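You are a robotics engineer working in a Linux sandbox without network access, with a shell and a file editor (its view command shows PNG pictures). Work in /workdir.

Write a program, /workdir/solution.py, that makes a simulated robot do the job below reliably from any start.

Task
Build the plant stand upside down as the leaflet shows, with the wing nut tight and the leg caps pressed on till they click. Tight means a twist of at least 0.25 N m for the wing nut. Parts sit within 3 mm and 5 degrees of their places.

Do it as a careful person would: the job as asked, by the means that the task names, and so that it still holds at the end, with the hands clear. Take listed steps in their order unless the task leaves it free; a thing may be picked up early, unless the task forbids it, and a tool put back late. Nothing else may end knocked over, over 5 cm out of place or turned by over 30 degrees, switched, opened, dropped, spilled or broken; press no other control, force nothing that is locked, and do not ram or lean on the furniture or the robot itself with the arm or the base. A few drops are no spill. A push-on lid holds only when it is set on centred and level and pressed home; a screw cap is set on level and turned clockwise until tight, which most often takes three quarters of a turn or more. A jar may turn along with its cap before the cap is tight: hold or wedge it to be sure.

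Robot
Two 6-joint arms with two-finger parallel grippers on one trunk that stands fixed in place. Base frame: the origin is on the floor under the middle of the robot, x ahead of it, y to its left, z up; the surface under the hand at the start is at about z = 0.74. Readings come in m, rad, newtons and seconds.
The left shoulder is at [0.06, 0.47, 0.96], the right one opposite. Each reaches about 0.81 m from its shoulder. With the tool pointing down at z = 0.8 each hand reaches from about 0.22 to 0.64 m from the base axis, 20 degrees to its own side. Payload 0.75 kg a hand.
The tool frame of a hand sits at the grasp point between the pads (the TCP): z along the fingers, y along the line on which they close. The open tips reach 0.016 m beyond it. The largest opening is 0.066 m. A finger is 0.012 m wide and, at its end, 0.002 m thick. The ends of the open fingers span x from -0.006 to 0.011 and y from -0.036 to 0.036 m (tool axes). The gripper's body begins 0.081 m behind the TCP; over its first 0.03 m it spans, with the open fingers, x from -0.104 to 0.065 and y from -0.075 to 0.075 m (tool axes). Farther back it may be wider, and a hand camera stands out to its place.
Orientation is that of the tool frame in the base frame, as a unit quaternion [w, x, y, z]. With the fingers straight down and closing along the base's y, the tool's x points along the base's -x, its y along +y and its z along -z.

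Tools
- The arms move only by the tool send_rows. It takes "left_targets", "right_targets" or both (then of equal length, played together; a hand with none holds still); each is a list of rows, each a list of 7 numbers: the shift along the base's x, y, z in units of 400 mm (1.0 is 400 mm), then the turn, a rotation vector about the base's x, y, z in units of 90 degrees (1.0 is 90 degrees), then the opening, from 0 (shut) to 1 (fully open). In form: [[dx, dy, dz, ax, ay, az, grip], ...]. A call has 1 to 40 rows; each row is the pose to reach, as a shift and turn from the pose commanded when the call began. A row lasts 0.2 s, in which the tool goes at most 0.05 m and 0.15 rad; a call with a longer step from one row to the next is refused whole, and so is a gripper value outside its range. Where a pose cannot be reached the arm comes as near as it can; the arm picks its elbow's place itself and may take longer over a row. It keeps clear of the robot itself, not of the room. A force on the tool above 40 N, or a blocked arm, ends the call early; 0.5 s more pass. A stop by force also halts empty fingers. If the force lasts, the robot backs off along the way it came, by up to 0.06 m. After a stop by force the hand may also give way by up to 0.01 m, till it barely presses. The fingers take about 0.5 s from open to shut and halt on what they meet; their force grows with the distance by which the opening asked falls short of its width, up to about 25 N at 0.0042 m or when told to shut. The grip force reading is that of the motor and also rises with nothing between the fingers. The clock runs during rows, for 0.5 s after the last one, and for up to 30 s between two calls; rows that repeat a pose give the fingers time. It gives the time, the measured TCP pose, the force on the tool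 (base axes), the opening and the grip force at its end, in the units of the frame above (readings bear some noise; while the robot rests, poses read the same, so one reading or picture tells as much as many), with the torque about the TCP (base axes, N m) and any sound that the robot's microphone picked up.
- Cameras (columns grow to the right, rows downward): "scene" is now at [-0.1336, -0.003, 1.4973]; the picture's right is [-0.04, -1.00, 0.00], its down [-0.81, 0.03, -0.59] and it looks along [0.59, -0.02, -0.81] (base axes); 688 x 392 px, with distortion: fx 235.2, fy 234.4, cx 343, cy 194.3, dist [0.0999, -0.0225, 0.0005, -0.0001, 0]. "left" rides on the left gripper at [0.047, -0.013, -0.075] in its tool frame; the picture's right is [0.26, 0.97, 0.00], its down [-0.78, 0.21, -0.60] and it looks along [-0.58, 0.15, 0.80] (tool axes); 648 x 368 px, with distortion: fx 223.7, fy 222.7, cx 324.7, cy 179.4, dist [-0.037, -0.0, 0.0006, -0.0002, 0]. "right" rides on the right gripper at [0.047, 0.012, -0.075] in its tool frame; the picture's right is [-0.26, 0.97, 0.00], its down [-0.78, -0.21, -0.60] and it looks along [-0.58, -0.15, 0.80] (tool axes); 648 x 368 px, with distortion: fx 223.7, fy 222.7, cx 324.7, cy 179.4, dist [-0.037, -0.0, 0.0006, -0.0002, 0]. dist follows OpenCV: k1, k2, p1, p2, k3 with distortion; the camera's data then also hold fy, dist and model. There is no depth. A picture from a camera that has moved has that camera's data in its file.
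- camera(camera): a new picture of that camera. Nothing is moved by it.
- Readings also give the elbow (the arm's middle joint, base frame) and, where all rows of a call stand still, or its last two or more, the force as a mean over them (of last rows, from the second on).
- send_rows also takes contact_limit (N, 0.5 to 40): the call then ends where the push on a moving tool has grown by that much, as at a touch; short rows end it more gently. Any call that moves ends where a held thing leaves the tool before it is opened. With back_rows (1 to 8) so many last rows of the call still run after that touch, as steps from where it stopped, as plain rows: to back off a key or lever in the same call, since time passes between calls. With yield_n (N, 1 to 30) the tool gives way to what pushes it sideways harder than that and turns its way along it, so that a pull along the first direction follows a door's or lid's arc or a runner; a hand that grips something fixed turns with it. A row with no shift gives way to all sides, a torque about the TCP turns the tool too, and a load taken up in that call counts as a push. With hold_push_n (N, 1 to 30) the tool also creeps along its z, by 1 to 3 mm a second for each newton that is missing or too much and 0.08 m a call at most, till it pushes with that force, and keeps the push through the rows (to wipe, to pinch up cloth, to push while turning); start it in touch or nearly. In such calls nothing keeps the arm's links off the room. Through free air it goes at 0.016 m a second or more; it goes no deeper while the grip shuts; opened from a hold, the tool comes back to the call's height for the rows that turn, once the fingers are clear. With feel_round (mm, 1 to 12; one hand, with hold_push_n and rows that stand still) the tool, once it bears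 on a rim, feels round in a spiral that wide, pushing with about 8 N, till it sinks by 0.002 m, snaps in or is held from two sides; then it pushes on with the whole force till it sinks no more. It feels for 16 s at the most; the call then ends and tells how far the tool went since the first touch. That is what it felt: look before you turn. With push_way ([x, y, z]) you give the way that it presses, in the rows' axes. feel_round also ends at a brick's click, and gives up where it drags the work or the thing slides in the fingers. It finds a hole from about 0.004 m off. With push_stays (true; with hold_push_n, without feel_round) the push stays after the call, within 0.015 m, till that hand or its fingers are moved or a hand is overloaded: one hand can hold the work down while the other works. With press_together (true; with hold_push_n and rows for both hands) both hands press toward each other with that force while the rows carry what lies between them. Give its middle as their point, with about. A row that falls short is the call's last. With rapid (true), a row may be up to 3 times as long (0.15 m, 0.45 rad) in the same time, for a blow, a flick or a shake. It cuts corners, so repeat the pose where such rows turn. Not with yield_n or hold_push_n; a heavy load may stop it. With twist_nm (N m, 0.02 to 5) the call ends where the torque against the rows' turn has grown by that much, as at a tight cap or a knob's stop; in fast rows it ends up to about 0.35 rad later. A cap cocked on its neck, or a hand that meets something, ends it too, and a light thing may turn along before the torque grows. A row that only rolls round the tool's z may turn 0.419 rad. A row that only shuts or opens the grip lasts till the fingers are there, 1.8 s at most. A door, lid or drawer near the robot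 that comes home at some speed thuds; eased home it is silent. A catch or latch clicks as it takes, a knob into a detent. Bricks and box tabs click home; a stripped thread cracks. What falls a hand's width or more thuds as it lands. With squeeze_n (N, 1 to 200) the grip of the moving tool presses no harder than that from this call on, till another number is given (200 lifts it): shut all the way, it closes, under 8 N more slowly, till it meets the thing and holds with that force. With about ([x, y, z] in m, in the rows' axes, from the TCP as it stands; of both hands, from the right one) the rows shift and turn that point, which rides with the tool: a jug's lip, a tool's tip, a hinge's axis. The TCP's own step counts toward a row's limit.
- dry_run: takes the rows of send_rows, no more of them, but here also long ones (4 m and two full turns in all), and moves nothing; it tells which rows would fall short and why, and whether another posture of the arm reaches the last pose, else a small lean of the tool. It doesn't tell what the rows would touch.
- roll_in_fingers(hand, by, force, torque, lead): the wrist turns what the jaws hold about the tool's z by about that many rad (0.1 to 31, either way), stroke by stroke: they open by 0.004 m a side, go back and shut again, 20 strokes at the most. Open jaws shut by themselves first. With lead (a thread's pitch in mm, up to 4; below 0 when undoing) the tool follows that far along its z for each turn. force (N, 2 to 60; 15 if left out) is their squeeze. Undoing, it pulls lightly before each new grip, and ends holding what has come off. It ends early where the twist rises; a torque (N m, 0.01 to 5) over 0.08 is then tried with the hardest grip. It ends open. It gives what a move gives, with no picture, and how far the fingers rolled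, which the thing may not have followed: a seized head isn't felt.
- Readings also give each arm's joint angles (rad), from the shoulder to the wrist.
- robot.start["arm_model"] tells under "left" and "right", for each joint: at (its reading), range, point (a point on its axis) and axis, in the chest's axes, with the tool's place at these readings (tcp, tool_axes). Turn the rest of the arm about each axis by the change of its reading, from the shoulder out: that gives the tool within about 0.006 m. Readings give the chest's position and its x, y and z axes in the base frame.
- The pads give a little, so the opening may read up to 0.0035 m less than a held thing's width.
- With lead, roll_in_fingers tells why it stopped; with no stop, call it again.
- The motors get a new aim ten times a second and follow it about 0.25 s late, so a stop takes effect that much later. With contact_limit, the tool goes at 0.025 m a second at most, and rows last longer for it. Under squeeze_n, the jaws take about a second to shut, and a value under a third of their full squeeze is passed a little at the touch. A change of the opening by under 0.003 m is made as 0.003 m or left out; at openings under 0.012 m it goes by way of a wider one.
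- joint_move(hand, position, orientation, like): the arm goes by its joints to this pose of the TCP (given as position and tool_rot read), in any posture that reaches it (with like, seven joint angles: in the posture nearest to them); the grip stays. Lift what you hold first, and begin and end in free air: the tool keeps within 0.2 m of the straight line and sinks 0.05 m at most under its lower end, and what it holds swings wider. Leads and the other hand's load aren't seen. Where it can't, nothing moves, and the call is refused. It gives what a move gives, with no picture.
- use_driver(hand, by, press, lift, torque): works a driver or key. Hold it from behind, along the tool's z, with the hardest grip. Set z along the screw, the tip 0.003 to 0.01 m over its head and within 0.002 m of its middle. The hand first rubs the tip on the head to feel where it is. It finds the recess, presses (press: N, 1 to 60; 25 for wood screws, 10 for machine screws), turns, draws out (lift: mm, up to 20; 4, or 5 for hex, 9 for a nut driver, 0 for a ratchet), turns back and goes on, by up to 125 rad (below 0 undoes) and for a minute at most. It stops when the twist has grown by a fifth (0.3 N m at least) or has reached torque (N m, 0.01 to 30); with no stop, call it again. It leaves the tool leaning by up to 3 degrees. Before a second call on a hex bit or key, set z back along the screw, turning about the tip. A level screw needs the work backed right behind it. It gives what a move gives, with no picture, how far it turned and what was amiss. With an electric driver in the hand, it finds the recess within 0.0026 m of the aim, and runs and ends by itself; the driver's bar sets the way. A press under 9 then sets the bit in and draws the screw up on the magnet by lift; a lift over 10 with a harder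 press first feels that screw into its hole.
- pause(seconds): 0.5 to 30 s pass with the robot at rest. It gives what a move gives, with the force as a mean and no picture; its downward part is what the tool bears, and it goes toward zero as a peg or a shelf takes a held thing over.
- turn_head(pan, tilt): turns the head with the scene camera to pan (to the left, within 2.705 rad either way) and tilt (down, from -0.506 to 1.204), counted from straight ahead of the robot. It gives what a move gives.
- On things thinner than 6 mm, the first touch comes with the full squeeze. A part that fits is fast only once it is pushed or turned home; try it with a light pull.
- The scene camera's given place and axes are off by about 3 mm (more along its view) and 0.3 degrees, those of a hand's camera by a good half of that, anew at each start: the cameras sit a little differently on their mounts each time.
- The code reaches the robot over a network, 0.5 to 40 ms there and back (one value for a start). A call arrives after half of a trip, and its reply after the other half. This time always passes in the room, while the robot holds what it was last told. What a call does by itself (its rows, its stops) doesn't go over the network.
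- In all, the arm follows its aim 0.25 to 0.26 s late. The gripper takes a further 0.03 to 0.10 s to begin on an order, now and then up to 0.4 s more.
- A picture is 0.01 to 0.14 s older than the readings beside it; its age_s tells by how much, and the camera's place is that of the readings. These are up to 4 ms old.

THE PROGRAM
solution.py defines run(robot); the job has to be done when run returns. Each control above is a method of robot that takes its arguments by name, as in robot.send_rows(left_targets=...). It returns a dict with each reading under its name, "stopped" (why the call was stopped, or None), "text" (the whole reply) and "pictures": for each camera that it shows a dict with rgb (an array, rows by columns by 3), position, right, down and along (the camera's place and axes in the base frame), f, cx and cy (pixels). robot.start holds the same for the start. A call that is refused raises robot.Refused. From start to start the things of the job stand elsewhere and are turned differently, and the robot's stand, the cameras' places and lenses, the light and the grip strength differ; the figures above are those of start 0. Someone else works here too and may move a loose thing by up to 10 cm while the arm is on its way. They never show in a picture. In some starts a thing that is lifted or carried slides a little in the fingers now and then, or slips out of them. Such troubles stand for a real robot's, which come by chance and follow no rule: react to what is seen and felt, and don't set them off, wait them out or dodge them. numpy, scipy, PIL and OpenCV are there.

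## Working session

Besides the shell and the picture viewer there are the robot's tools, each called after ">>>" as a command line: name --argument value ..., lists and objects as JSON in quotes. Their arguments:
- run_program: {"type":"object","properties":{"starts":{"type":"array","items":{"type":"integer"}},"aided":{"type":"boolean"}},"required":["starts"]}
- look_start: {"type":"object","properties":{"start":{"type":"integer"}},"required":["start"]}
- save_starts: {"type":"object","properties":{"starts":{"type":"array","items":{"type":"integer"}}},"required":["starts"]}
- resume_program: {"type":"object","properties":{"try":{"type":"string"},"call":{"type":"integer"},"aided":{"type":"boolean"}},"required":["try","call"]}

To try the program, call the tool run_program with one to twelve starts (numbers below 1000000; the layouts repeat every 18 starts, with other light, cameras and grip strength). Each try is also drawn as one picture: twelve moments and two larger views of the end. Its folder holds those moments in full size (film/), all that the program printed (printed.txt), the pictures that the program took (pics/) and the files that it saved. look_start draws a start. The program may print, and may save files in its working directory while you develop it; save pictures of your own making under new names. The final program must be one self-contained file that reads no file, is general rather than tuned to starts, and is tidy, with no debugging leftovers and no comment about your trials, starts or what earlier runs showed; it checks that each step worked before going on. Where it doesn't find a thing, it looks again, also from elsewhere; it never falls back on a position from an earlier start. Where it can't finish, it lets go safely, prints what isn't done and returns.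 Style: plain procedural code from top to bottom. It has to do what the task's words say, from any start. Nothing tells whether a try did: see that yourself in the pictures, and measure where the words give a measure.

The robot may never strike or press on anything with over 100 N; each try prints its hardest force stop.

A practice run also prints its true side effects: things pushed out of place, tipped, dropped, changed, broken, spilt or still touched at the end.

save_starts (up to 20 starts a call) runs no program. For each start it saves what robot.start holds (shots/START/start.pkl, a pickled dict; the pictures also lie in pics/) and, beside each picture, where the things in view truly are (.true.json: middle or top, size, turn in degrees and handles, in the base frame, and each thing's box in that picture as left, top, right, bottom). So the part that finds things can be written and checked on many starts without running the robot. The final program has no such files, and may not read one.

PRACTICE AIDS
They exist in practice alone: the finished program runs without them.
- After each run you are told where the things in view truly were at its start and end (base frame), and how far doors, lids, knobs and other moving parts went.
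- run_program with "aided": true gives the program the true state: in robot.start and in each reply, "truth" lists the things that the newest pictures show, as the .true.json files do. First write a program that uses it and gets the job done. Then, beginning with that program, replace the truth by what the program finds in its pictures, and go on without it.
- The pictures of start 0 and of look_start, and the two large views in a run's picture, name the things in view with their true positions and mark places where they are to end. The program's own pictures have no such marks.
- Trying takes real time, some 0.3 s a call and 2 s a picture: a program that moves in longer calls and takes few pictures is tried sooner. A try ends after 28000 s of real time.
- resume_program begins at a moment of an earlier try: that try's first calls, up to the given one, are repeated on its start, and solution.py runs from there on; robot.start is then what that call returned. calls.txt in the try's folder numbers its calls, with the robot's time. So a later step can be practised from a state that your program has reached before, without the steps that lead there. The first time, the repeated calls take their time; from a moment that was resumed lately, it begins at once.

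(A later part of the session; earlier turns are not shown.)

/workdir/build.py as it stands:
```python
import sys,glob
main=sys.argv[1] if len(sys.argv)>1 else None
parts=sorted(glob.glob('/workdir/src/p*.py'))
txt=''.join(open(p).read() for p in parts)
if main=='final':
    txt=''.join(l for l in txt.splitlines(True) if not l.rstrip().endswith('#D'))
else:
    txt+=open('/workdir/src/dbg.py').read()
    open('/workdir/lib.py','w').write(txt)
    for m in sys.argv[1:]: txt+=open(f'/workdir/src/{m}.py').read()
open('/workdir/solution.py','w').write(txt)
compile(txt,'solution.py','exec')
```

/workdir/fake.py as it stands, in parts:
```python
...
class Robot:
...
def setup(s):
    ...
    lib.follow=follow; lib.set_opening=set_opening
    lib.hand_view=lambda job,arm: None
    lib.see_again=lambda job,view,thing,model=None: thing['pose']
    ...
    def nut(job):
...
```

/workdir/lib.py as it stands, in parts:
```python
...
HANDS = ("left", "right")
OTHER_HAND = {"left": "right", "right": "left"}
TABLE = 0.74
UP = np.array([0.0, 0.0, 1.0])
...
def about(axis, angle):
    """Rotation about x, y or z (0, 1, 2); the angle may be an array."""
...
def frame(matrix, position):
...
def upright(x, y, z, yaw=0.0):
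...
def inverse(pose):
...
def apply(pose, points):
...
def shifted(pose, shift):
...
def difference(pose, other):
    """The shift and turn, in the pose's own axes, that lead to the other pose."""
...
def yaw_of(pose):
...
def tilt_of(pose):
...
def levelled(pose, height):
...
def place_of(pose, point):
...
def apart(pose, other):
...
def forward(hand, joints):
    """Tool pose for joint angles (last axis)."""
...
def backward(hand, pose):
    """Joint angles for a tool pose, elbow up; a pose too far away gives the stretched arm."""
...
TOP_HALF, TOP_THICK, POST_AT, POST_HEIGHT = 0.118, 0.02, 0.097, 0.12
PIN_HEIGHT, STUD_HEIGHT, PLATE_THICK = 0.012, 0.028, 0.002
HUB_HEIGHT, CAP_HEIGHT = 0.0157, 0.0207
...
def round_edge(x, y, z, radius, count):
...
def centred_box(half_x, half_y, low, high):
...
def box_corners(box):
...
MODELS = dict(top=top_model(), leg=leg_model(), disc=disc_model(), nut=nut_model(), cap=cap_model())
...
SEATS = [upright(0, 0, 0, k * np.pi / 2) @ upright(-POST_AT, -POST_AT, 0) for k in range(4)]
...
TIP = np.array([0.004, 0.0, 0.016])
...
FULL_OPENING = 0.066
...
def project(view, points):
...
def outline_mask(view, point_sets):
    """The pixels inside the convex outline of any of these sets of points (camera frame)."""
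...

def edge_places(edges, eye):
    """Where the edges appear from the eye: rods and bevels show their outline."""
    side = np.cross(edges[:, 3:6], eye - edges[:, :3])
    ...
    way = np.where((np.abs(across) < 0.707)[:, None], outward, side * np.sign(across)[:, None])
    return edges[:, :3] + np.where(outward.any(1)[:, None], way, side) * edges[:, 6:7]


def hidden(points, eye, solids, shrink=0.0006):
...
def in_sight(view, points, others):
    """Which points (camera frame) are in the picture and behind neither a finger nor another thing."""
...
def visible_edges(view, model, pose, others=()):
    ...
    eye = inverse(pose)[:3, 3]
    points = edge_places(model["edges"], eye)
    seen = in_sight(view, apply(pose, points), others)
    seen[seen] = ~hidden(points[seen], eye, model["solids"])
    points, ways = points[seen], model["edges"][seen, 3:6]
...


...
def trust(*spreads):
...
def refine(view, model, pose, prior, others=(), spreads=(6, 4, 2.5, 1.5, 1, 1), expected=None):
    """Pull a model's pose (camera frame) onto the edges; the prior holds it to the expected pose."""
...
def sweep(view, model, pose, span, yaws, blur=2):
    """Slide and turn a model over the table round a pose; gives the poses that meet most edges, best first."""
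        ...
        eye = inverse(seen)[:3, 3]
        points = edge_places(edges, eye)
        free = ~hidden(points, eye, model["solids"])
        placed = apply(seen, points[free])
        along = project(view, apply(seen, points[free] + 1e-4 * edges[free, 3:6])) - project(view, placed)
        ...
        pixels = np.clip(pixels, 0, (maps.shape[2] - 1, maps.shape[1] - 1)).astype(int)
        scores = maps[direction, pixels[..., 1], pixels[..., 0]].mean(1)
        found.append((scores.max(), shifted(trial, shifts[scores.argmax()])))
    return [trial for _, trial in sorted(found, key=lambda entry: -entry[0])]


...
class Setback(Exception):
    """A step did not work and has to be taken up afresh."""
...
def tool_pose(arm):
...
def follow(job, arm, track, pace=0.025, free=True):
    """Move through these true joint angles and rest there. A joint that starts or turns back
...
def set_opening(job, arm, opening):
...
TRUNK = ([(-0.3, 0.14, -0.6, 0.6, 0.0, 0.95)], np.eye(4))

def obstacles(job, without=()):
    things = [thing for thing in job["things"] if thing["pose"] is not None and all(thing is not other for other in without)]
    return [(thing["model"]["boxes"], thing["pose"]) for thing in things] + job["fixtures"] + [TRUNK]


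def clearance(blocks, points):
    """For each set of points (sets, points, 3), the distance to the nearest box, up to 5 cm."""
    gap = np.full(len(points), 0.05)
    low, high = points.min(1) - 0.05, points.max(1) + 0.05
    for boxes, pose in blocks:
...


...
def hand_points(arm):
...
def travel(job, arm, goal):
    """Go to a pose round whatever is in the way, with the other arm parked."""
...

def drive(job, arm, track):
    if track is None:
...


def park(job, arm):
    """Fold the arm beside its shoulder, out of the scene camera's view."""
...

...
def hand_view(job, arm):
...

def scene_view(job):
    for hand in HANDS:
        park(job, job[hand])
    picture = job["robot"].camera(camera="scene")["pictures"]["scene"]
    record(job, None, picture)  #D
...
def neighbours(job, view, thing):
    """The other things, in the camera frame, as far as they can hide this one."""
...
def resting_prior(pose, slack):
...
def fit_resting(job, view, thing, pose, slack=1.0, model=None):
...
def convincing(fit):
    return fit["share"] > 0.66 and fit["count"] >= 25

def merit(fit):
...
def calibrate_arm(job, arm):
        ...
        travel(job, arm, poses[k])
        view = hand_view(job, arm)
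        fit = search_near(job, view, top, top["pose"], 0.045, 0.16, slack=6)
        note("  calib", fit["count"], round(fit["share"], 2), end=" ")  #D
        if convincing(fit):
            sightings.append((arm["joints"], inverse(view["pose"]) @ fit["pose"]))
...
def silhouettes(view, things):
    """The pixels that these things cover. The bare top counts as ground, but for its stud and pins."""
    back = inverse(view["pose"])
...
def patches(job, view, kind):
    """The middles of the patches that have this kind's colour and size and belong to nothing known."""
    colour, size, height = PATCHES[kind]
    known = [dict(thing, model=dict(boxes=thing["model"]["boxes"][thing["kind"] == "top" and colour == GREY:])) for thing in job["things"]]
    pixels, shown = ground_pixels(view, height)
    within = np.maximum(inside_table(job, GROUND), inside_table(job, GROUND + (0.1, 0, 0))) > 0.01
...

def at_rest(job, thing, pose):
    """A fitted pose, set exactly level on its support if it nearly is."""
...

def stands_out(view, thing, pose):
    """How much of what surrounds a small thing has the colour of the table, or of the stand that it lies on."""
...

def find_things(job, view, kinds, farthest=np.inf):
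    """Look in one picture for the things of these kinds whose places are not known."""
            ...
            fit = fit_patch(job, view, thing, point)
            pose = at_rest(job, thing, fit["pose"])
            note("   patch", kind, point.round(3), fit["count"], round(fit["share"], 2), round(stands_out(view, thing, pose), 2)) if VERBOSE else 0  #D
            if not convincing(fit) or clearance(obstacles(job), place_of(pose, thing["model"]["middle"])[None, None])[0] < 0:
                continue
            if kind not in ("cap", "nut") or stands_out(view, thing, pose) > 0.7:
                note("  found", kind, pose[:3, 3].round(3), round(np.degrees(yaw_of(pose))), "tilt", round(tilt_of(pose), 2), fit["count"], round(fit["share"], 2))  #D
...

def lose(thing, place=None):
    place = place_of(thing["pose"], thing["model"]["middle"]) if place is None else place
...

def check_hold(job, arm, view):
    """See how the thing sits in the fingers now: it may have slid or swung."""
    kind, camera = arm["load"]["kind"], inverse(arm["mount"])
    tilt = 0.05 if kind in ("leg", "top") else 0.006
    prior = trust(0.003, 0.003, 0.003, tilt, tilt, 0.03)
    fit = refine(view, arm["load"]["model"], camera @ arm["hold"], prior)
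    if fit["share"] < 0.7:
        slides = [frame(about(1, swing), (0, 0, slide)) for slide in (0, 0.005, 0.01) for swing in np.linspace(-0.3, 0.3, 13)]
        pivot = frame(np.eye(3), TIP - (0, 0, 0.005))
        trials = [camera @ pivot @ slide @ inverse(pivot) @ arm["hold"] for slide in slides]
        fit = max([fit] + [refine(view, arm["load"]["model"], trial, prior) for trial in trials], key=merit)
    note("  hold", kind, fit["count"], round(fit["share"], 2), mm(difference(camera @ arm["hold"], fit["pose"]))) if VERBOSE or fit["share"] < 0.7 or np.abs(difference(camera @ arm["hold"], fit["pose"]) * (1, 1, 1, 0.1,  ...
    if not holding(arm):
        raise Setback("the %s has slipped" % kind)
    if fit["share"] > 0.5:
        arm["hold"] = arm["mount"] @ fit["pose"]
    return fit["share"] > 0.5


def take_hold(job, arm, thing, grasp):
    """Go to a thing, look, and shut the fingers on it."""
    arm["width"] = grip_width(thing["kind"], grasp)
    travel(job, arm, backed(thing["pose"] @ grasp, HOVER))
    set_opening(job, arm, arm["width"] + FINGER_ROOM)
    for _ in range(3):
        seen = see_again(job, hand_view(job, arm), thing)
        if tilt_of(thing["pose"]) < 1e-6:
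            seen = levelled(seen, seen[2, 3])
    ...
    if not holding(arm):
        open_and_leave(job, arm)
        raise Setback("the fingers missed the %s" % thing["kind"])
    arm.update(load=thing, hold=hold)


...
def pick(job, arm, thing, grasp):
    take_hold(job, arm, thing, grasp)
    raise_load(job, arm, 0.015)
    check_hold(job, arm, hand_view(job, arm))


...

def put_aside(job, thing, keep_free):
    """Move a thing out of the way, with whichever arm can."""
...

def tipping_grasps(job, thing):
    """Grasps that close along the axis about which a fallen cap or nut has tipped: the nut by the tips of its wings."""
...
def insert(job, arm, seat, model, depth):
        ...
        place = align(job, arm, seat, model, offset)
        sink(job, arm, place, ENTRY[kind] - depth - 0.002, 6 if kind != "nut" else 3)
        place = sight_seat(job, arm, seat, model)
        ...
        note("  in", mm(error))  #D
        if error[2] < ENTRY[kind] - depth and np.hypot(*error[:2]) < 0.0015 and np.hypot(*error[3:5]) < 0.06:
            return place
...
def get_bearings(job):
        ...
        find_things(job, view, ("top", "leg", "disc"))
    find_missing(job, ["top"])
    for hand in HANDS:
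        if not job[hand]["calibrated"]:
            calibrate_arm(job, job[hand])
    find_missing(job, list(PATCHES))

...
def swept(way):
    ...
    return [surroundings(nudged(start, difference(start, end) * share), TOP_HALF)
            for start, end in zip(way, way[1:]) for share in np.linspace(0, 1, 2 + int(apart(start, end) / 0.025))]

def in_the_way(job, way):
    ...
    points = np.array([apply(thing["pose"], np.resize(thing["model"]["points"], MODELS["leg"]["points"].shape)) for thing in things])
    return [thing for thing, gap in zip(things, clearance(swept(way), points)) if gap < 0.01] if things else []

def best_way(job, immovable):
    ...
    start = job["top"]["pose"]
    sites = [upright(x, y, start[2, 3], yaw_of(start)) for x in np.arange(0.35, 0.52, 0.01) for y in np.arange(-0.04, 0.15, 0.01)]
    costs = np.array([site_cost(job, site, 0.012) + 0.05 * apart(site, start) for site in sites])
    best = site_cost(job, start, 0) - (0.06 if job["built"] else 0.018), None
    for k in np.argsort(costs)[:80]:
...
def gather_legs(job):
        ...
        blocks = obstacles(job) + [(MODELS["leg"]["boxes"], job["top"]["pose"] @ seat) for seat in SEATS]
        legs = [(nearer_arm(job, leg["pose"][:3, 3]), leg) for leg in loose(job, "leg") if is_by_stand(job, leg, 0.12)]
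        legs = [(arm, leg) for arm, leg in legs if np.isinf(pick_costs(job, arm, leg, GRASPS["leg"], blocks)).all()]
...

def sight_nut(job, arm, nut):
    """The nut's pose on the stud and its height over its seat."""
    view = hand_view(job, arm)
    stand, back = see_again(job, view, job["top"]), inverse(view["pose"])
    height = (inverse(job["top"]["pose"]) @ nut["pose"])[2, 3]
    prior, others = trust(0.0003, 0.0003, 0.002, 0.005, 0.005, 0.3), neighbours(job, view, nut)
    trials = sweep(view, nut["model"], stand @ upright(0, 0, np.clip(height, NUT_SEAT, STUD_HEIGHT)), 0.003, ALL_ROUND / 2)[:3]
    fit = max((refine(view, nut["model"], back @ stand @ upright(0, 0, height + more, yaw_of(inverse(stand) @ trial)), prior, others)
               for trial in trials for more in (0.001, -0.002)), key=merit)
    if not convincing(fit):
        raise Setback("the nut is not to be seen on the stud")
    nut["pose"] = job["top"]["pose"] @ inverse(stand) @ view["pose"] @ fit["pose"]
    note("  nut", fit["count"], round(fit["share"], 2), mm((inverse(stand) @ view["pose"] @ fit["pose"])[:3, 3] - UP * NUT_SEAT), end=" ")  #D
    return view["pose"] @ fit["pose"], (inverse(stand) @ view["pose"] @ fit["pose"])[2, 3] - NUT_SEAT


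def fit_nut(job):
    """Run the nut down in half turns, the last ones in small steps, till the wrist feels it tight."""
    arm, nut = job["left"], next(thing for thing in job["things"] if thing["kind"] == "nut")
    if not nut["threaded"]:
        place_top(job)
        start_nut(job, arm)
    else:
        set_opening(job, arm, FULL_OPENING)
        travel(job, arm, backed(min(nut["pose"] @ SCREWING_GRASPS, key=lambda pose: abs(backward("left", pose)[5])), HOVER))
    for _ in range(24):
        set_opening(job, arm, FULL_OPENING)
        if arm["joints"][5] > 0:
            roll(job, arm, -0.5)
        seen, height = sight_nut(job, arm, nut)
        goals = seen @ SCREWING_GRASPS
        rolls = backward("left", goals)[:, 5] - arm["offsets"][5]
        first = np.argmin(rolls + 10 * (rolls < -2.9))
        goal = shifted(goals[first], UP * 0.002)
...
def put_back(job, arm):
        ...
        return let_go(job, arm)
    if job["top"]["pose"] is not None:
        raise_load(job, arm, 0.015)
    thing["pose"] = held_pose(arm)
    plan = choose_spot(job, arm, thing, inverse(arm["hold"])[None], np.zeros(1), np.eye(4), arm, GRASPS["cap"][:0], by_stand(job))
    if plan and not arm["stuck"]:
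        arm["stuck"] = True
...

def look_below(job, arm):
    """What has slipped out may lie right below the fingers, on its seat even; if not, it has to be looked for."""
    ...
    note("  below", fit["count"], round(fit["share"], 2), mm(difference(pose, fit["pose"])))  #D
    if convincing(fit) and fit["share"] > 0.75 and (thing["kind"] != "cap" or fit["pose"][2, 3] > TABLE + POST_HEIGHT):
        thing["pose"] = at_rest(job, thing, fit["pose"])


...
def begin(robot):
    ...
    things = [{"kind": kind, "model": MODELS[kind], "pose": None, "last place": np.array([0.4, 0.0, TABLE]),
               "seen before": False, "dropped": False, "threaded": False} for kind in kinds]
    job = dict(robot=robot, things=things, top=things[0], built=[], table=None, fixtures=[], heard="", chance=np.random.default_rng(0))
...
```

View /workdir/v/a.png

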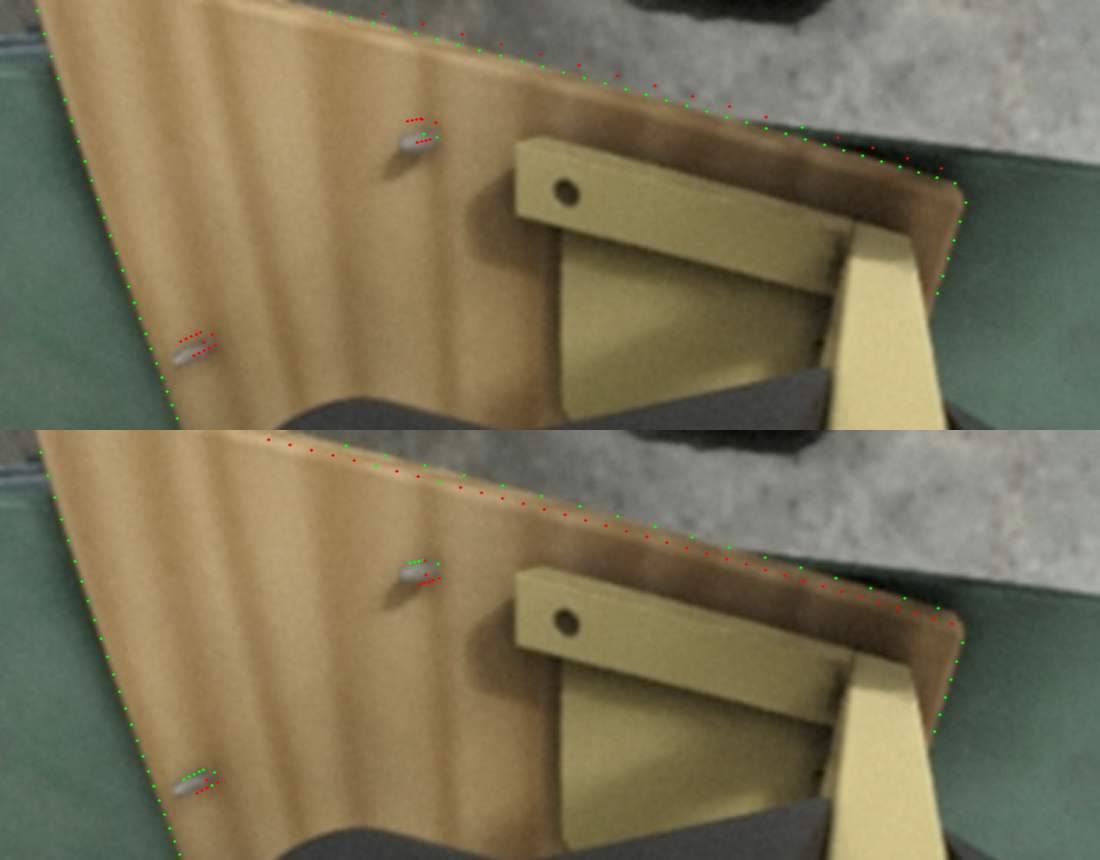

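```bash
cd /workdir && python - <<'E'
p='src/p3_vision.py'; s=open(p).read()
s=s.replace('''    """Where the edges appear from the eye: rods and bevels show their outline."""''','''    """Where the edges appear from the eye: rods and bevels show their outline. Also which of them are
    distinct: the near edge of a face seen nearly edge on is too easily taken for the far one."""''')
s=s.replace('''    return edges[:, :3] + np.where(outward.any(1)[:, None], way, side) * edges[:, 6:7]
''','''    distinct = (np.abs(across) < GRAZE[0]) | (np.abs(across) >= 0.707)
    return edges[:, :3] + np.where(outward.any(1)[:, None], way, side) * edges[:, 6:7], distinct
''')
s=s.replace('''    points = edge_places(model["edges"], eye)
    seen = in_sight(view, apply(pose, points), others)
''','''    points, distinct = edge_places(model["edges"], eye)
    seen = distinct & in_sight(view, apply(pose, points), others)
''')
s=s.replace('''        points = edge_places(edges, eye)
        free = ~hidden(points, eye, model["solids"])
''','''        points, distinct = edge_places(edges, eye)
        free = distinct & ~hidden(points, eye, model["solids"])
''')
s=s.replace('.mean(1)\n        found.append','.sum(1) / max(1, free.sum())\n        found.append')
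s=s.replace('def edge_places','GRAZE = [0.5]\ndef edge_places')
open(p,'w').write(s)
E
python build.py xrun; cat > t22.py <<'E'
from off import *
import lib,sys
cases=[]
for s in (73,74,75,77,80,85,88):
    L=load(f'021_start{s}'); n={}
    for e in L:
        a=e['arm']
        if a and a['load'] and a['load']['kind']==sys.argv[1] and e['things'][0]['pose'] is not None:
            kind=sys.argv[1]; rel=inverse(e['things'][0]['pose'])@tool_pose(a)@a['hold']
            seats=SEATS if kind=='leg' else np.concatenate([S@upright(0,0,CAP_SEAT,QUARTERS) for S in SEATS])
            seat=min(seats,key=lambda S:apart(S,rel)+0.01*abs(difference(S,rel)[5]))
            d=difference(seat,rel); key=tuple(seat[:2,3].round(2))
            if np.hypot(*d[:2])<0.006 and d[2]<ENTRY[kind]-0.003 and n.get(key,0)<2: n[key]=n.get(key,0)+1; cases.append((s,e,seat))
def multi(job,v,t,pose):
    fits=[fit_resting(job,v,t,pose)]
    for d in np.vstack([np.eye(3),-np.eye(3)])*0.003:
        f=refine(v,t['model'],inverse(v['pose'])@shifted(fits[0]['pose'],d),resting_prior(pose,1),neighbours(job,v,t),spreads=(2.5,1.5,1,1),expected=inverse(v['pose'])@pose); fits.append(dict(f,pose=v['pose']@f['pose']))
    return fits
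R=[restore(e) for s,e,seat in cases]
for g in (0.707,0.57,0.5,0.42):
    lib.GRAZE[0]=g; E=[];E2=[];SH=[]
    for (s,e,seat),(job,a,v) in zip(cases,R):
        f=refine(v,a['load']['model'],inverse(a['mount'])@a['hold'],trust(.003,.003,.003,*[.05 if kind=='leg' else .006]*2,.03)); held=v['pose']@f['pose']
        F=multi(job,v,job['top'],job['top']['pose'])
        E.append(np.hypot(*misfit(kind,F[0]['pose']@seat,held)[:2])*1000); E2.append(np.hypot(*misfit(kind,max(F,key=merit)['pose']@seat,held)[:2])*1000); SH.append((f['share'],F[0]['share']))
    print(g,len(E),np.mean(SH,0).round(2),'single',np.percentile(E,(50,75,90,100)).round(2),'multi',np.percentile(E2,(50,75,90,100)).round(2))
E
python t22.py leg; python t22.py cap
```

```text
0.707 26 [0.9  0.88] single [0.79 1.02 1.88 2.18] multi [0.69 0.98 1.12 1.66]
0.57 26 [0.92 0.93] single [0.75 0.91 1.25 2.06] multi [0.75 0.91 1.25 2.04]
0.5 26 [0.94 0.94] single [0.78 0.99 1.29 2.05] multi [0.78 0.99 1.29 2.04]
0.42 26 [0.94 0.94] single [0.79 1.02 1.29 2.04] multi [0.8  1.02 1.29 2.02]
0.707 14 [0.91 0.88] single [0.73 1.07 1.47 1.59] multi [0.74 1.12 1.47 1.59]
0.57 14 [0.89 0.89] single [0.87 1.43 1.75 5.63] multi [0.87 1.44 1.76 5.61]
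0.5 14 [0.92 0.89] single [1.14 1.53 1.79 5.61] multi [1.13 1.52 1.78 5.62]
0.42 14 [0.92 0.89] single [1.13 1.54 1.77 5.61] multi [1.13 1.54 1.77 5.62]
```

```bash
cd /workdir && python - <<'E'
p='src/p3_vision.py'; s=open(p).read()
s=s.replace('GRAZE = [0.5]\n','')
s=s.replace('distinct = (np.abs(across) < GRAZE[0]) | (np.abs(across) >= 0.707)','distinct = (edges[:, 6] < 0.0015) | (np.abs(across) < 0.5) | (np.abs(across) >= 0.707)')
s=s.replace('the near edge of a face seen nearly edge on','a broad bevel before a face seen nearly edge on').replace("taken for the far one","taken for its far edge")
open(p,'w').write(s)
E
for s in 74 85 88; do echo "## $s"; grep -v -E "calib|mount|^== |found" runs/021_start$s/notes.txt | awk '/bring left nut/{c++} /bring left cap/{c=0} c>=1' | grep -E "in \[|pull|sink|roll|hold" | cut -c1-130 | head -9;  grep -E "^  nut" runs/021_start$s/notes.txt | cut -c1-125 | sed -n '1p;$p'; done; grep -E "press|  cap" runs/021_start88/notes.txt | cut -c1-100 | head -6
```

```text
## 74
  hold nut 84 0.87 [-0.8 -0.   0.2 -5.2 -0.3 70.2]
  sink 0:12.3 3:12.1
  hold nut 41 0.42 [ -1.6   0.4  -3.   39.7 297.1 113.5]
  sink 0:67.8 0:66.3 0:63.7 0:62.3 0:60.2 0:58.6 0:57.6 3:52.3 0:52.4 3:52.2 6:52.3
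  hold nut 82 0.85 [  0.5  -0.    0.3   1.3  -0.4 -48.1]
  sink 0:13.2 0:10.9 0:10.9 3:10.7
  in [ 1.6  0.2 10.8  6.8 -3.6  0. ]
  sink 0:10.3 0:10.3 3:10.3
  in [  1.2   0.1  10.8   6.  -12.8   0. ]
  nut 118 0.86 [ 0.1 -0.5  8.1] q5 -0.14 op 0.0184 2.89/0.10/18.2 
  nut 116 0.92 [ 0.4 -0.4  1. ] == fit_cap call 881 t 56
## 85
  sink 0:12.1 0:12.1 3:11.9
  hold nut 74 0.77 [-2.  -0.2 -0.8 -3.5 -0.8 46.6]
  in [-2.  -0.4 11.3 -6.1  2.9  0. ]
  hold nut 50 0.46 [ -1.1  -0.1  -1.9  10.1  97.8 156. ]
  hold nut 53 0.47 [  0.1   0.1  -3.2  10.1  49.2 173.7]
  hold nut 85 0.88 [0.3 0.  2.1 4.9 0.3 4.7]
  sink 0:11.4 0:11.3 3:11.2
  in [ 1.1 -0.  10.2  4.9  0.   0. ]
  pull 1.0 op 0.0154
  nut 124 0.87 [-0.4 -0.2  8.3] q5 -0.67 op 0.0173 2.89/0.08/16.8 
  nut 111 0.88 [-0.1 -0.1  1.4] == fit_cap call 498 t 36
## 88
  sink 0:10.7 0:9.6
  hold nut 80 0.85 [  0.7  -0.   -0.6   0.1   0.3 -57.1]
  in [ 0.3 -0.6  9.  -4.5  5.7 -0. ]
  pull 0.7 op 0.0181
  nut 111 0.8 [-0.2 -0.   8.5] q5 -0.18 op 0.0192 2.89/0.05/16.6 
  nut 101 0.8 [-0.2  0.3  0.8] == fit_cap call 460 t 28
  press 10 [458.3  93.8 873.3] [-2.8  1.1  7.2] heard: snap
  cap [  0.7  -1.1  -3.  -21.6  -4.   -5.9]
  cap [  0.5  -1.4  -1.4 -14.   -9.6  53.8]
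  press 10 [466.4 -99.4 874. ] [ 2.5  0.9 13.7] heard: snap
  cap [ 0.4 -0.1 -1.5 10.1 -7.1 -1.3]
  press 10 [ 273.6 -108.1  872.4] [ 1.   2.2 11.2] heard: snap
```

```bash
cd /workdir && python - <<'E'
def sub(p,old,new,cnt=1):
    s=open(p).read(); assert old in s,(p,old[:60]); open(p,'w').write(s.replace(old,new,cnt))
def between(p,a,b,new):
    s=open(p).read(); i=s.index(a); j=s.index(b,i) if b else len(s); open(p,'w').write(s[:i]+new+s[j:])
P5,P6,P7,P8,P9=['src/'+n for n in('p5_ways.py','p6_look.py','p7_survey.py','p8_handle.py','p9_build.py')]
# ---- heights
between(P7,'def at_rest','def stands_out','''def at_height(thing, pose, height, eye):
    """A pose slid along the line of sight from the eye till it has this height."""
    ray = place_of(pose, thing["model"]["middle"]) - eye
    return shifted(pose, ray * (height - pose[2, 3]) / ray[2])


def at_rest(job, thing, pose, eye=None):
    """A fitted pose, set exactly level on its support if it nearly is."""
    middle = place_of(pose, thing["model"]["middle"])
    floor = TABLE + TOP_THICK if thing["kind"] == "top" else support_height(job, middle)
    if thing["kind"] != "top" and (tilt_of(pose) > 0.05 or pose[2, 3] > floor + 0.007):
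        return pose
    return levelled(pose if eye is None else at_height(thing, pose, floor, eye), floor)


''')
sub(P7,'pose = at_rest(job, thing, fit["pose"])\n            note','pose = at_rest(job, thing, fit["pose"], view["pose"][:3, 3])\n            note')
sub(P7,'clearance(obstacles(job), place_of(pose, thing["model"]["middle"])[None, None])[0] < 0:','clearance(obstacles(job, missing), place_of(pose, thing["model"]["middle"])[None, None])[0] < 0:')
between(P7,'def lose',None,'''def lose(thing):
    """Forget a thing's pose. Till a big thing is found again, the arms keep off all that is round its last place."""
    place = np.r_[place_of(thing["pose"], thing["model"]["middle"])[:2], TABLE]
    half, height = np.max(thing["model"]["boxes"], 0)[[1, 5]] + (0.05, thing["pose"][2, 3] - TABLE)
    zone = [([centred_box(half, half, -0.1, min(height, 0.15))], upright(*place))] if thing["kind"] in ("top", "leg") else []
    thing.update({"last place": place, "seen before": True, "pose": None, "zone": zone})


def fit_again(job, view, thing, model=None):
    """The best fit near a thing's known pose. A cap's bevel makes it seem larger or smaller than it is."""
    pose, eye = thing["pose"], view["pose"][:3, 3]
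    fit = fit_resting(job, view, thing, pose, model=model)
    if thing["kind"] == "cap":
        fit = max([fit] + [fit_resting(job, view, thing, at_height(thing, pose, pose[2, 3] - less, eye), 2) for less in (0.003, 0.007)], key=merit)
        fit["pose"] = at_height(thing, fit["pose"], np.clip(fit["pose"][2, 3], pose[2, 3] - 0.001, pose[2, 3] + 0.003), eye)
    if fit["share"] < 0.8:
        fit = max([fit] + [fit_resting(job, view, thing, shifted(fit["pose"], shift), model=model)
                           for shift in 0.003 * np.vstack([np.eye(3), -np.eye(3)])], key=merit)
    if fit["share"] < 0.75:
        fit = max(fit, search_near(job, view, thing, pose, 0.02, 0.3), key=merit)
    return fit


def see_again(job, view, thing, model=None):
    """The pose of a known thing as this picture shows it. If it has moved, the plan is void."""
    fit = fit_again(job, view, thing, model)
    note("  see", thing["kind"], fit["count"], round(fit["share"], 2), mm(difference(thing["pose"], fit["pose"]))) if not convincing(fit) or VERBOSE else 0  #D
    if fit["share"] > 0.75 and fit["count"] < 25:
        raise Setback("too little of the %s is in sight" % thing["kind"])
    if not convincing(fit) and not (thing["kind"] == "cap" and fit["share"] > 0.5 and bare_share(job, view, thing, fit["pose"]) < 0.1):
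        lose(thing)
        find_things(job, view, [thing["kind"]])
        raise Setback("the %s is not where it was" % thing["kind"])
    thing["pose"] = at_rest(job, thing, fit["pose"])
    return fit["pose"]


def bare_share(job, view, thing, pose):
    """How much of the place where a thing should be shows the bare table."""
    radius, height = dict(top=(0.1, 0), leg=(0.024, 0.003), disc=(0.028, 0.003), cap=(0.005, CAP_HEIGHT), nut=(0.002, 0.008))[thing["kind"]]
    points = apply(inverse(view["pose"]) @ pose, round_edge(*thing["model"]["middle"][:2], height, radius, 16)[:, :3])
    pixels = project(view, points[in_sight(view, points, neighbours(job, view, thing))]).astype(int)
    return (colours(view)[pixels[:, 1], pixels[:, 0]] == GREEN).sum() / max(12, len(pixels))


def watch(job, view, farthest=0.3):
    """Notice if someone has moved a loose thing. Small things are judged from near by only."""
    for thing in job["things"]:
        if thing["pose"] is None or any(job[hand]["load"] is thing for hand in HANDS) or tilt_of(thing["pose"]) > 0.1:
            continue
        distance = np.linalg.norm(thing["pose"][:3, 3] - view["pose"][:3, 3])
        if (distance < farthest or thing["kind"] not in ("cap", "nut")) and bare_share(job, view, thing, thing["pose"]) > 0.35:
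            fit = fit_again(job, view, thing)
            note("  watch", thing["kind"], round(bare_share(job, view, thing, thing["pose"]), 2), round(distance, 2), fit["count"], round(fit["share"], 2), mm(difference(thing["pose"], fit["pose"])[:3]), "call", job["calls"])  #D
            if fit["share"] < 0.55 and bare_share(job, view, thing, fit["pose"]) > 0.3:
                lose(thing)
                find_things(job, view, [thing["kind"]])
                raise Setback("the %s has been moved" % thing["kind"])


''')
sub(P6,'return fit["share"] > 0.66 and fit["count"] >= 25','return fit["share"] > (0.58 if fit["count"] > 180 else 0.66) and fit["count"] >= 25')
sub(P6,'''def scene_view(job):
    for hand in HANDS:
        park(job, job[hand])
    picture''','''def scene_view(job, clear=True):
    for hand in HANDS if clear else ():
        park(job, job[hand])
    picture''')
# ---- ways
between(P5,'def obstacles','def clearance','''def obstacles(job, without=()):
    blocks = job["fixtures"] + [TRUNK]
    for thing in job["things"]:
        if all(thing is not other for other in without):
            blocks = blocks + (thing["zone"] if thing["pose"] is None else [(thing["model"]["boxes"], thing["pose"])])
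    return blocks


''')
between(P5,'def drive','def park','''def among_legs(job, arm, track):
    """Whether a way leads low past a loose leg, which the hand could knock over if it has been moved."""
    points = apply(forward(arm["hand"], np.array(track)), hand_points(arm)).reshape(-1, 3)
    points = points[points[:, 2] < TABLE + POST_HEIGHT + 0.005]
    return len(points) > 0 and any(np.linalg.norm(points[:, :2] - leg["pose"][:2, 3], axis=1).min() < 0.1
                                   for leg in loose(job, "leg") if leg is not arm["load"])


def drive(job, arm, track):
    """Follow a way; among loose legs, a stretch at a time and with a look round after each."""
    if track is None:
        raise Setback("there is no free way for the %s arm" % arm["hand"])
    kept = [track[0]]
    for joints in track[1:-1]:
        if np.abs(joints - kept[-1]).max() > 0.02:
            kept.append(joints)
    kept, done, arm["parked"] = kept + [track[-1]], 0, False
    gone = np.r_[0, np.cumsum(np.linalg.norm(np.diff(forward(arm["hand"], np.array(kept))[:, :3, 3], axis=0), axis=1))]
    for k in range(1, len(kept) - 1):
        if gone[k] > gone[done] + 0.11 and gone[k] < gone[-1] - 0.04 and arm["burden"][0] < 0.3 and among_legs(job, arm, kept[k:k + 7]):
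            follow(job, arm, kept[done + 1:k + 1], 0.025 if arm["load"] else 0.04)
            watch(job, hand_view(job, arm))
            watch(job, scene_view(job, clear=False))
            done = k
    follow(job, arm, kept[done + 1:], 0.025 if arm["load"] else 0.04)


''')
# ---- holding
between(P8,'def check_hold','def take_hold','''def check_hold(job, arm, view):
    """See how the thing sits between the pads now: it may have slid or swung, and the nut may have spun."""
    kind, camera, hold = arm["load"]["kind"], inverse(arm["mount"]), arm["hold"]
    tilt, axes = 0.05 if kind in ("leg", "top") else 0.006, np.kron(np.eye(2), hold[:3, :3])
    prior = axes.T @ trust(0.003, 0.003 if kind == "leg" else 0.0007, 0.003, tilt, tilt, 0.1 if kind == "nut" else 0.03) @ axes

    def best_of(trials, handicap):
        fit = max((refine(view, arm["load"]["model"], camera @ trial, prior) for trial in trials), key=merit)
        return dict(fit, rank=merit(fit) * handicap)

    fit, pivot = best_of([hold], 1), frame(np.eye(3), TIP - (0, 0, 0.005))
    if kind == "nut" and fit["share"] < 0.88:
        spun = [shifted(hold, (x, 0, 0)) @ upright(0, 0, 0, spin) for x in (-0.002, 0, 0.002) for spin in np.linspace(-0.75, 0.75, 13)]
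        fit = max(fit, best_of(spun, 0.97), key=lambda fit: fit["rank"])
    if fit["share"] < 0.7:
        slides = [frame(about(1, swing), (0, 0, slide)) for slide in (0, 0.005, 0.01) for swing in np.linspace(-0.3, 0.3, 13)]
        fit = max(fit, best_of([pivot @ slide @ inverse(pivot) @ hold for slide in slides], 0.8), key=lambda fit: fit["rank"])
    note("  hold", kind, fit["count"], round(fit["share"], 2), mm(difference(camera @ arm["hold"], fit["pose"]))) if VERBOSE or fit["share"] < 0.7 or np.abs(difference(camera @ arm["hold"], fit["pose"]) * (1, 1, 1, 0.1, 0.1, 0.02)).max() > 0.003 else 0  #D
    if not holding(arm):
        raise Setback("the %s has slipped" % kind)
    good = fit["share"] > (0.5 if apart(camera @ hold, fit["pose"]) < 0.003 else 0.62)
    if good:
        arm["hold"] = arm["mount"] @ fit["pose"]
    return good


''')
sub(P8,'''        seen = see_again(job, hand_view(job, arm), thing)
        if tilt_of''','''        view = hand_view(job, arm)
        seen = see_again(job, view, thing)
        watch(job, view)
        if tilt_of''')
sub(P8,'''        open_and_leave(job, arm)
        raise Setback("the fingers missed the %s" % thing["kind"])
    arm.update(load=thing, hold=hold)''','''        open_and_leave(job, arm)
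        lose(thing)
        raise Setback("the fingers missed the %s" % thing["kind"])
    arm.update(load=thing, hold=shifted(hold, -(hold @ grasp)[:3, 3] * (0, 1, 0)))''')
sub(P8,'''    check_hold(job, arm, hand_view(job, arm))
    goal = shifted(spot, -UP''','''    view = hand_view(job, arm)
    check_hold(job, arm, view)
    watch(job, view)
    goal = shifted(spot, -UP''')
# ---- whose part
between(P8,'def put_aside','def tipping_grasps','''def owner(job, thing):
    """The arm that is to fit a part: the left one takes the disc, the nut and the two legs and caps farthest left."""
    kind = thing["kind"]
    if kind in ("disc", "nut"):
        return job["left"]
    if kind == "leg":
        rank = sum(other["pose"][1, 3] > thing["pose"][1, 3] for other in loose(job, kind)) + sum(built == kind for built, _ in job["built"])
        return job["left" if rank < 2 else "right"]
    return nearer_arm(job, thing["pose"][:3, 3] + (0, 0.1, 0) * np.array(job["built"] == []))


def put_aside(job, thing, keep_free):
    """Move a thing out of the way, with whichever arm can, and leave it in its owner's reach."""
    taker, wanted = owner(job, thing), GRASPS[thing["kind"]][np.abs(GRASPS[thing["kind"]][:, 2, 2]) > 0.999]
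    other = job[OTHER_HAND[taker["hand"]]]
    return (relocate(job, taker, thing, taker, wanted, keep_free)
            or relocate(job, other, thing, other if thing["kind"] == "cap" else taker, wanted, keep_free))


''')
sub(P9,'legs = [(nearer_arm(job, leg["pose"][:3, 3]), leg)','legs = [(owner(job, leg), leg)')
sub(P9,'if gap < 0.01] if things else []','if gap < (0.01 if thing["kind"] == "leg" else 0.022)] if things else []')
sub(P9,'"seen before": False, "dropped"','"seen before": False, "zone": [], "dropped"')
# ---- inserting
sub(P9,'np.hypot(*error[:2]) < 0.0015 and np.hypot(*error[3:5]) < 0.06','np.hypot(*error[:2]) < 0.0035 and np.hypot(*error[3:5]) < 0.06')
sub(P9,'ENTRY[kind] - depth - 0.002, 6 if kind != "nut" else 3)','ENTRY[kind] - depth - 0.002, 6)')
sub(P9,'''    for _ in range(3):
        insert(job, arm, seat, None, -0.0012)
''','''    for trial in range(4):
        sink(job, arm, align(job, arm, seat, None, 0.0007 * about(2, 2.1 * trial)[:, 0] * (trial > 0)), ENTRY["nut"] - 0.001, 3)
''')
sub(P9,'''    if not nut["threaded"]:
        place_top(job)
        start_nut(job, arm)
    else:''','''    find_missing(job, ["top"])
    if not nut["threaded"]:
        place_top(job)
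        start_nut(job, arm)
    else:''')
sub(P9,'''    if convincing(fit) and fit["share"] > 0.75 and (thing["kind"] != "cap" or fit["pose"][2, 3] > TABLE + POST_HEIGHT):
        thing["pose"] = at_rest(job, thing, fit["pose"])
''','''    if convincing(fit) and (thing["kind"] != "cap" or fit["pose"][2, 3] > TABLE + POST_HEIGHT):
        thing["pose"] = at_rest(job, thing, fit["pose"])
        thing["threaded"] = thing["kind"] == "nut" and on_stud(job, fit["pose"])
''')
sub(P9,'def look_below','''def on_stud(job, pose):
    top = job["top"]["pose"]
    return top is not None and np.linalg.norm((pose - top)[:2, 3]) < 0.005 and tilt_of(pose) < 0.1


def look_below''')
sub(P9,'''    plan = choose_spot(job, arm, thing, inverse(arm["hold"])[None], np.zeros(1), np.eye(4), arm, GRASPS["cap"][:0], by_stand(job))
''','''    grasps = GRASPS[thing["kind"]]
    nearest = min(grasps, key=lambda grasp: np.linalg.norm(difference(grasp, inverse(arm["hold"]))[3:]))
    plan = choose_spot(job, arm, thing, np.array([inverse(arm["hold"]), nearest]), np.array([0, 2]), np.eye(4), arm, grasps[:0], by_stand(job))
''')
sub(P9,'''    if job["top"]["pose"] is not None:
        raise_load(job, arm, 0.015)
''','''    raise_load(job, arm, 0.015)
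''')
# ---- turning the top
sub(P9,'''    sites = [upright(x, y, start[2, 3], yaw_of(start)) for x in np.arange(0.35, 0.52, 0.01) for y in np.arange(-0.04, 0.15, 0.01)]
    costs = np.array([site_cost(job, site, 0.012) + 0.05 * apart(site, start) for site in sites])
''','''    skew = (yaw_of(start) + np.pi / 4) % (np.pi / 2) - np.pi / 4
    turns = [0] if abs(skew) < 0.2 or job["built"] else [0, -skew]
    sites = [upright(x, y, start[2, 3], yaw_of(start) + turn) for x in np.arange(0.35, 0.52, 0.01) for y in np.arange(-0.04, 0.15, 0.01) for turn in turns]
    costs = np.array([site_cost(job, site, 0.012) + 0.05 * apart(site, start) + 0.02 * abs(difference(site, start)[5]) for site in sites])
''')
sub(P9,'2 + int(apart(start, end) / 0.025))]','2 + int(apart(start, end) / 0.025 + abs(difference(start, end)[5]) / 0.12))]')
sub('fake.py','lib.hand_view=lambda job,arm: None','lib.hand_view=lambda job,arm: None; lib.watch=lambda *a: None; lib.scene_view=lambda *a,**k: None')
E
python build.py xrun && grep -n -A3 "^def apart\|^def shifted\|^def levelled\|^def difference" src/p1_geometry.py | grep -v '^--'
cat > t23.py <<'E'
from off import *
import lib
lib.NOTES[0]=None; lib.VERBOSE=True
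for s,calls in ((77,(377,379,430)),(80,(349,365)),(74,(696,)),(85,(339,))):
    L=load(f'021_start{s}')
    for c in calls:
        job,a,v=restore(at(L,c))
        if c in(377,379,430,696,339): a['hold']=inverse(SCREWING_GRASPS[np.argmin([np.abs(G@a['hold']-np.eye(4)).sum() for G in SCREWING_GRASPS])])
        print(s,c,end=''); check_hold(job,a,v)
E
python t23.py
```

```text
59:def shifted(pose, shift):
60-    return frame(pose[..., :3, :3], pose[..., :3, 3] + shift)
61-
62-
68:def difference(pose, other):
69-    """The shift and turn, in the pose's own axes, that lead to the other pose."""
70-    change = inverse(pose) @ other
71-    return np.r_[change[:3, 3], rotation_vector(change[:3, :3])]
82:def levelled(pose, height):
83-    return upright(pose[0, 3], pose[1, 3], height, yaw_of(pose))
84-
85-
96:def apart(pose, other):
97-    return np.linalg.norm(pose[:2, 3] - other[:2, 3])
98-
99-
77 377  hold nut 85 0.89 [  0.   -0.1  -0.5 -11.2   0.9  -7.8]
77 379  hold nut 80 0.83 [ -0.3  -0.2   0.1  -7.4   0.3 -12.3]
77 430  hold nut 75 0.79 [ -0.   -0.   -0.7  -4.1   0.  -16.8]
80 349  hold nut 83 0.86 [-0.1 -0.   0.1 -1.4  0.6 -1.2]
80 365  hold nut 69 0.58 [ -0.1  -1.7  -0.8   4.6   0.3 116.4]
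74 696  hold nut 65 0.8 [ -3.9  -0.8   2.9  10.9   2.7 578.5]
85 339  hold nut 58 0.53 [ -5.2   0.7   2.4  -7.   -0.9 299.2]
```

```bash
cd /workdir && cat > ed.py <<'E'
def sub(p,old,new,cnt=1):
    s=open(p).read(); assert old in s,(p,old[:60]); open(p,'w').write(s.replace(old,new,cnt))
def between(p,a,b,new):
    s=open(p).read(); i=s.index(a); j=s.index(b,i) if b else len(s); open(p,'w').write(s[:i]+new+s[j:])
P1,P2,P3,P4,P5,P6,P7,P8,P9=['src/'+n+'.py' for n in('p1_geometry','p2_models','p3_vision','p4_motion','p5_ways','p6_look','p7_survey','p8_handle','p9_build')]
E
python - <<'E'
from ed import *
sub(P8,'apart(camera @ hold, fit["pose"]) < 0.003','np.linalg.norm(difference(camera @ hold, fit["pose"])[:3]) < 0.003')
between(P9,'def sight_nut','def fit_nut','''def sight_nut(job, arm, nut):
    """The nut's pose on the stud and its height over its seat."""
    view = hand_view(job, arm)
    stand, back = see_again(job, view, job["top"]), inverse(view["pose"])
    prior, others = trust(0.0003, 0.0003, 0.002, 0.005, 0.005, 0.3), neighbours(job, view, nut)
    for height in [(inverse(job["top"]["pose"]) @ nut["pose"])[2, 3], *np.linspace(NUT_SEAT + 0.002, STUD_HEIGHT, 3)]:
        trials = sweep(view, nut["model"], stand @ upright(0, 0, np.clip(height, NUT_SEAT, STUD_HEIGHT)), 0.003, ALL_ROUND / 2)[:3]
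        fit = max((refine(view, nut["model"], back @ stand @ upright(0, 0, height + more, yaw_of(inverse(stand) @ trial)), prior, others)
                   for trial in trials for more in (0.001, -0.002)), key=merit)
        note("  nut", fit["count"], round(fit["share"], 2), mm((inverse(stand) @ view["pose"] @ fit["pose"])[:3, 3] - UP * NUT_SEAT), end=" ")  #D
        if convincing(fit):
            on_stand = inverse(stand) @ view["pose"] @ fit["pose"]
            nut.update(pose=job["top"]["pose"] @ on_stand, threaded=True)
            return stand @ on_stand, on_stand[2, 3] - NUT_SEAT
    nut.update(threaded=False, dropped=True)
    lose(nut)
    raise Setback("the nut is not to be seen on the stud")


def look_at_stud(job, arm, nut):
    """A nut that was lost near the stud may well sit on it."""
    if nut["pose"] is None:
        nut["pose"] = job["top"]["pose"] @ upright(0, 0, STUD_HEIGHT, job["chance"].random() * np.pi)
    set_opening(job, arm, FULL_OPENING)
    travel(job, arm, backed(min(nut["pose"] @ SCREWING_GRASPS, key=lambda pose: abs(backward("left", pose)[5])), 0.02))
    try:
        sight_nut(job, arm, nut)
    except Setback:
        if nut["pose"] is not None:
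            raise


''')
between(P9,'''    if not nut["threaded"]:
        place_top''','    for _ in range(24):','''    if nut["threaded"] or (nut["pose"] is None and np.linalg.norm((nut["last place"] - job["top"]["pose"][:3, 3])[:2]) < 0.02):
        look_at_stud(job, arm, nut)
    if not nut["threaded"]:
        place_top(job)
        start_nut(job, arm)
''')
sub(P7,'''    known = [dict(thing, model=dict(boxes=thing["model"]["boxes"][thing["kind"] == "top" and colour == GREY:])) for thing in job["things"]]
''','''    ground = 0.005 if colour == GREY else -1
    known = [dict(job["top"], model=dict(boxes=[box for box in job["top"]["model"]["boxes"] if box[5] > ground]))] + job["things"][1:]
''')
sub(P7,'''"""The pixels that these things cover. The bare top counts as ground, but for its stud and pins."""''','''"""The pixels that these things cover."""''')
sub(P7,'''that have this kind's colour and size and belong to nothing known."""''','''that have this kind's colour and size and belong to nothing known.
    To a grey thing, the top and the plates of the legs on it are just ground."""''')
between(P7,'def stands_out','def find_things','''def stands_out(job, view, thing, pose):
    """Whether a small thing lies on the table, with its green all round, or on the stand."""
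    inner = outline_mask(view, [apply(inverse(view["pose"]) @ pose, box_corners(box)) for box in thing["model"]["boxes"]])
    ring = cv2.dilate(inner, np.ones((13, 13), np.uint8)) > cv2.dilate(inner, np.ones((5, 5), np.uint8))
    lowest, colour = apply(pose, thing["model"]["edges"][:, :3])[:, 2].min(), colours(view)[ring & ~view["blind"]]
    if support_height(job, place_of(pose, thing["model"]["middle"])) > TABLE:
        return lowest < TABLE + TOP_THICK + 0.025 and (colour != GREY).sum() > 0.45 * ring.sum()
    return lowest < TABLE + 0.01 and (colour != GREY).sum() > 0.7 * ring.sum() and (colour == GREEN).sum() > 0.4 * ring.sum()


''')
sub(P7,'stands_out(view, thing, pose) > 0.7','stands_out(job, view, thing, pose)')
sub(P7,'round(stands_out(view, thing, pose), 2)','stands_out(job, view, thing, pose)')
E
python build.py xrun; python -c "
from lib import *
print([b[4:] for b in MODELS['disc']['boxes']],[b[4:] for b in MODELS['leg']['boxes']],PLATE_THICK)"
(python fake.py 19 20 21 22 23 24 25 26 27 > v/f1.txt 2>&1 & python fake.py 18 28 29 30 31 32 33 34 35 > v/f2.txt 2>&1; wait); grep -h -E "^#|FAILED|^time|Error" v/f1.txt v/f2.txt | paste -sd' ' | sed 's/# /\n# /g' | grep -E "FAIL|Error"; grep -h -E "^#|leg cost" v/f1.txt v/f2.txt | awk '/^#/{printf "\n%s:",$2} /cost/{printf " %s/%s",$5,$9}' | paste - - -
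```

```text
[(0, 0.003), (0, 0.003), (0, 0.0157)] [(0, 0.12), (0, 0.015), (0, 0.015), (0, 0.002), (0, 0.002)] 0.002
	19: 1.91/0.557 0.84/0.426 1.93/0.556 0.71/0.448	20: 2.23/0.57 0.85/0.442 3.22/0.62 0.68/0.487
21: 2.1/0.567 0.84/0.415 2.04/0.567 0.72/0.474	22: 1.86/0.554 0.88/0.444 2.28/0.574 0.68/0.44	23: 1.65/0.546 0.98/0.427 1.6/0.542 0.69/0.426
24: 2.04/0.558 0.85/0.436 2.19/0.573 0.72/0.449	25: 1.62/0.542 0.98/0.427 1.58/0.546 1.25/0.428	26: 1.71/0.546 0.83/0.443 1.81/0.552 0.69/0.421
27: 1.88/0.556 0.86/0.421 1.7/0.546 0.7/0.443	18: 1.65/0.546 0.83/0.426 1.65/0.542 0.71/0.427	28: 1.96/0.561 0.83/0.436 1.9/0.561 0.8/0.436
29: 1.71/0.544 0.87/0.426 1.56/0.544 0.69/0.427	30: 2.27/0.574 1.19/0.407 2.28/0.579 0.89/0.489	31: 1.9/0.555 0.88/0.401 2.02/0.56 0.71/0.48
32: 1.62/0.544 1.47/0.42 1.63/0.544 0.7/0.436	33: 1.86/0.551 0.83/0.452 1.71/0.548 0.68/0.412	34: 1.7/0.546 0.84/0.437 1.62/0.546 0.98/0.419
35: 1.51/0.537 0.84/0.454 2.32/0.577 0.68/0.425		
```

```bash
cd /workdir && sed -i 's/ground = 0.005 if colour == GREY/ground = 0.004 if colour == GREY/' src/p7_survey.py && python build.py xrun && cat > rep.py <<'E'
"""short report of a batch: python rep.py 022"""
import sys,glob,re
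for d in sorted(glob.glob(f'runs/{sys.argv[1]}_start*'),key=lambda d:int(d.split('start')[1])):
    N=open(d+'/notes.txt').read().splitlines(); out=[]; step=''
    for l in N:
        if l.startswith('== ') or ' == ' in l: step=l.split('== ')[1].split()[0]
        if 'SETBACK' in l:
            t=re.sub(r'(the|commanded|pose|is now|measured one|stopped in row \d+ \(\w+ hand\):|\(the readings.*?\);)\s*','',l.split('SETBACK ')[1]); out.append(step.replace('fit_','')+': '+t[:70])
    print(d.split('start')[1],'|',' ; '.join(out[:int(sys.argv[2]) if len(sys.argv)>2 else 7]),'(%d)'%len(out))
E
```

```text
(no output)
```

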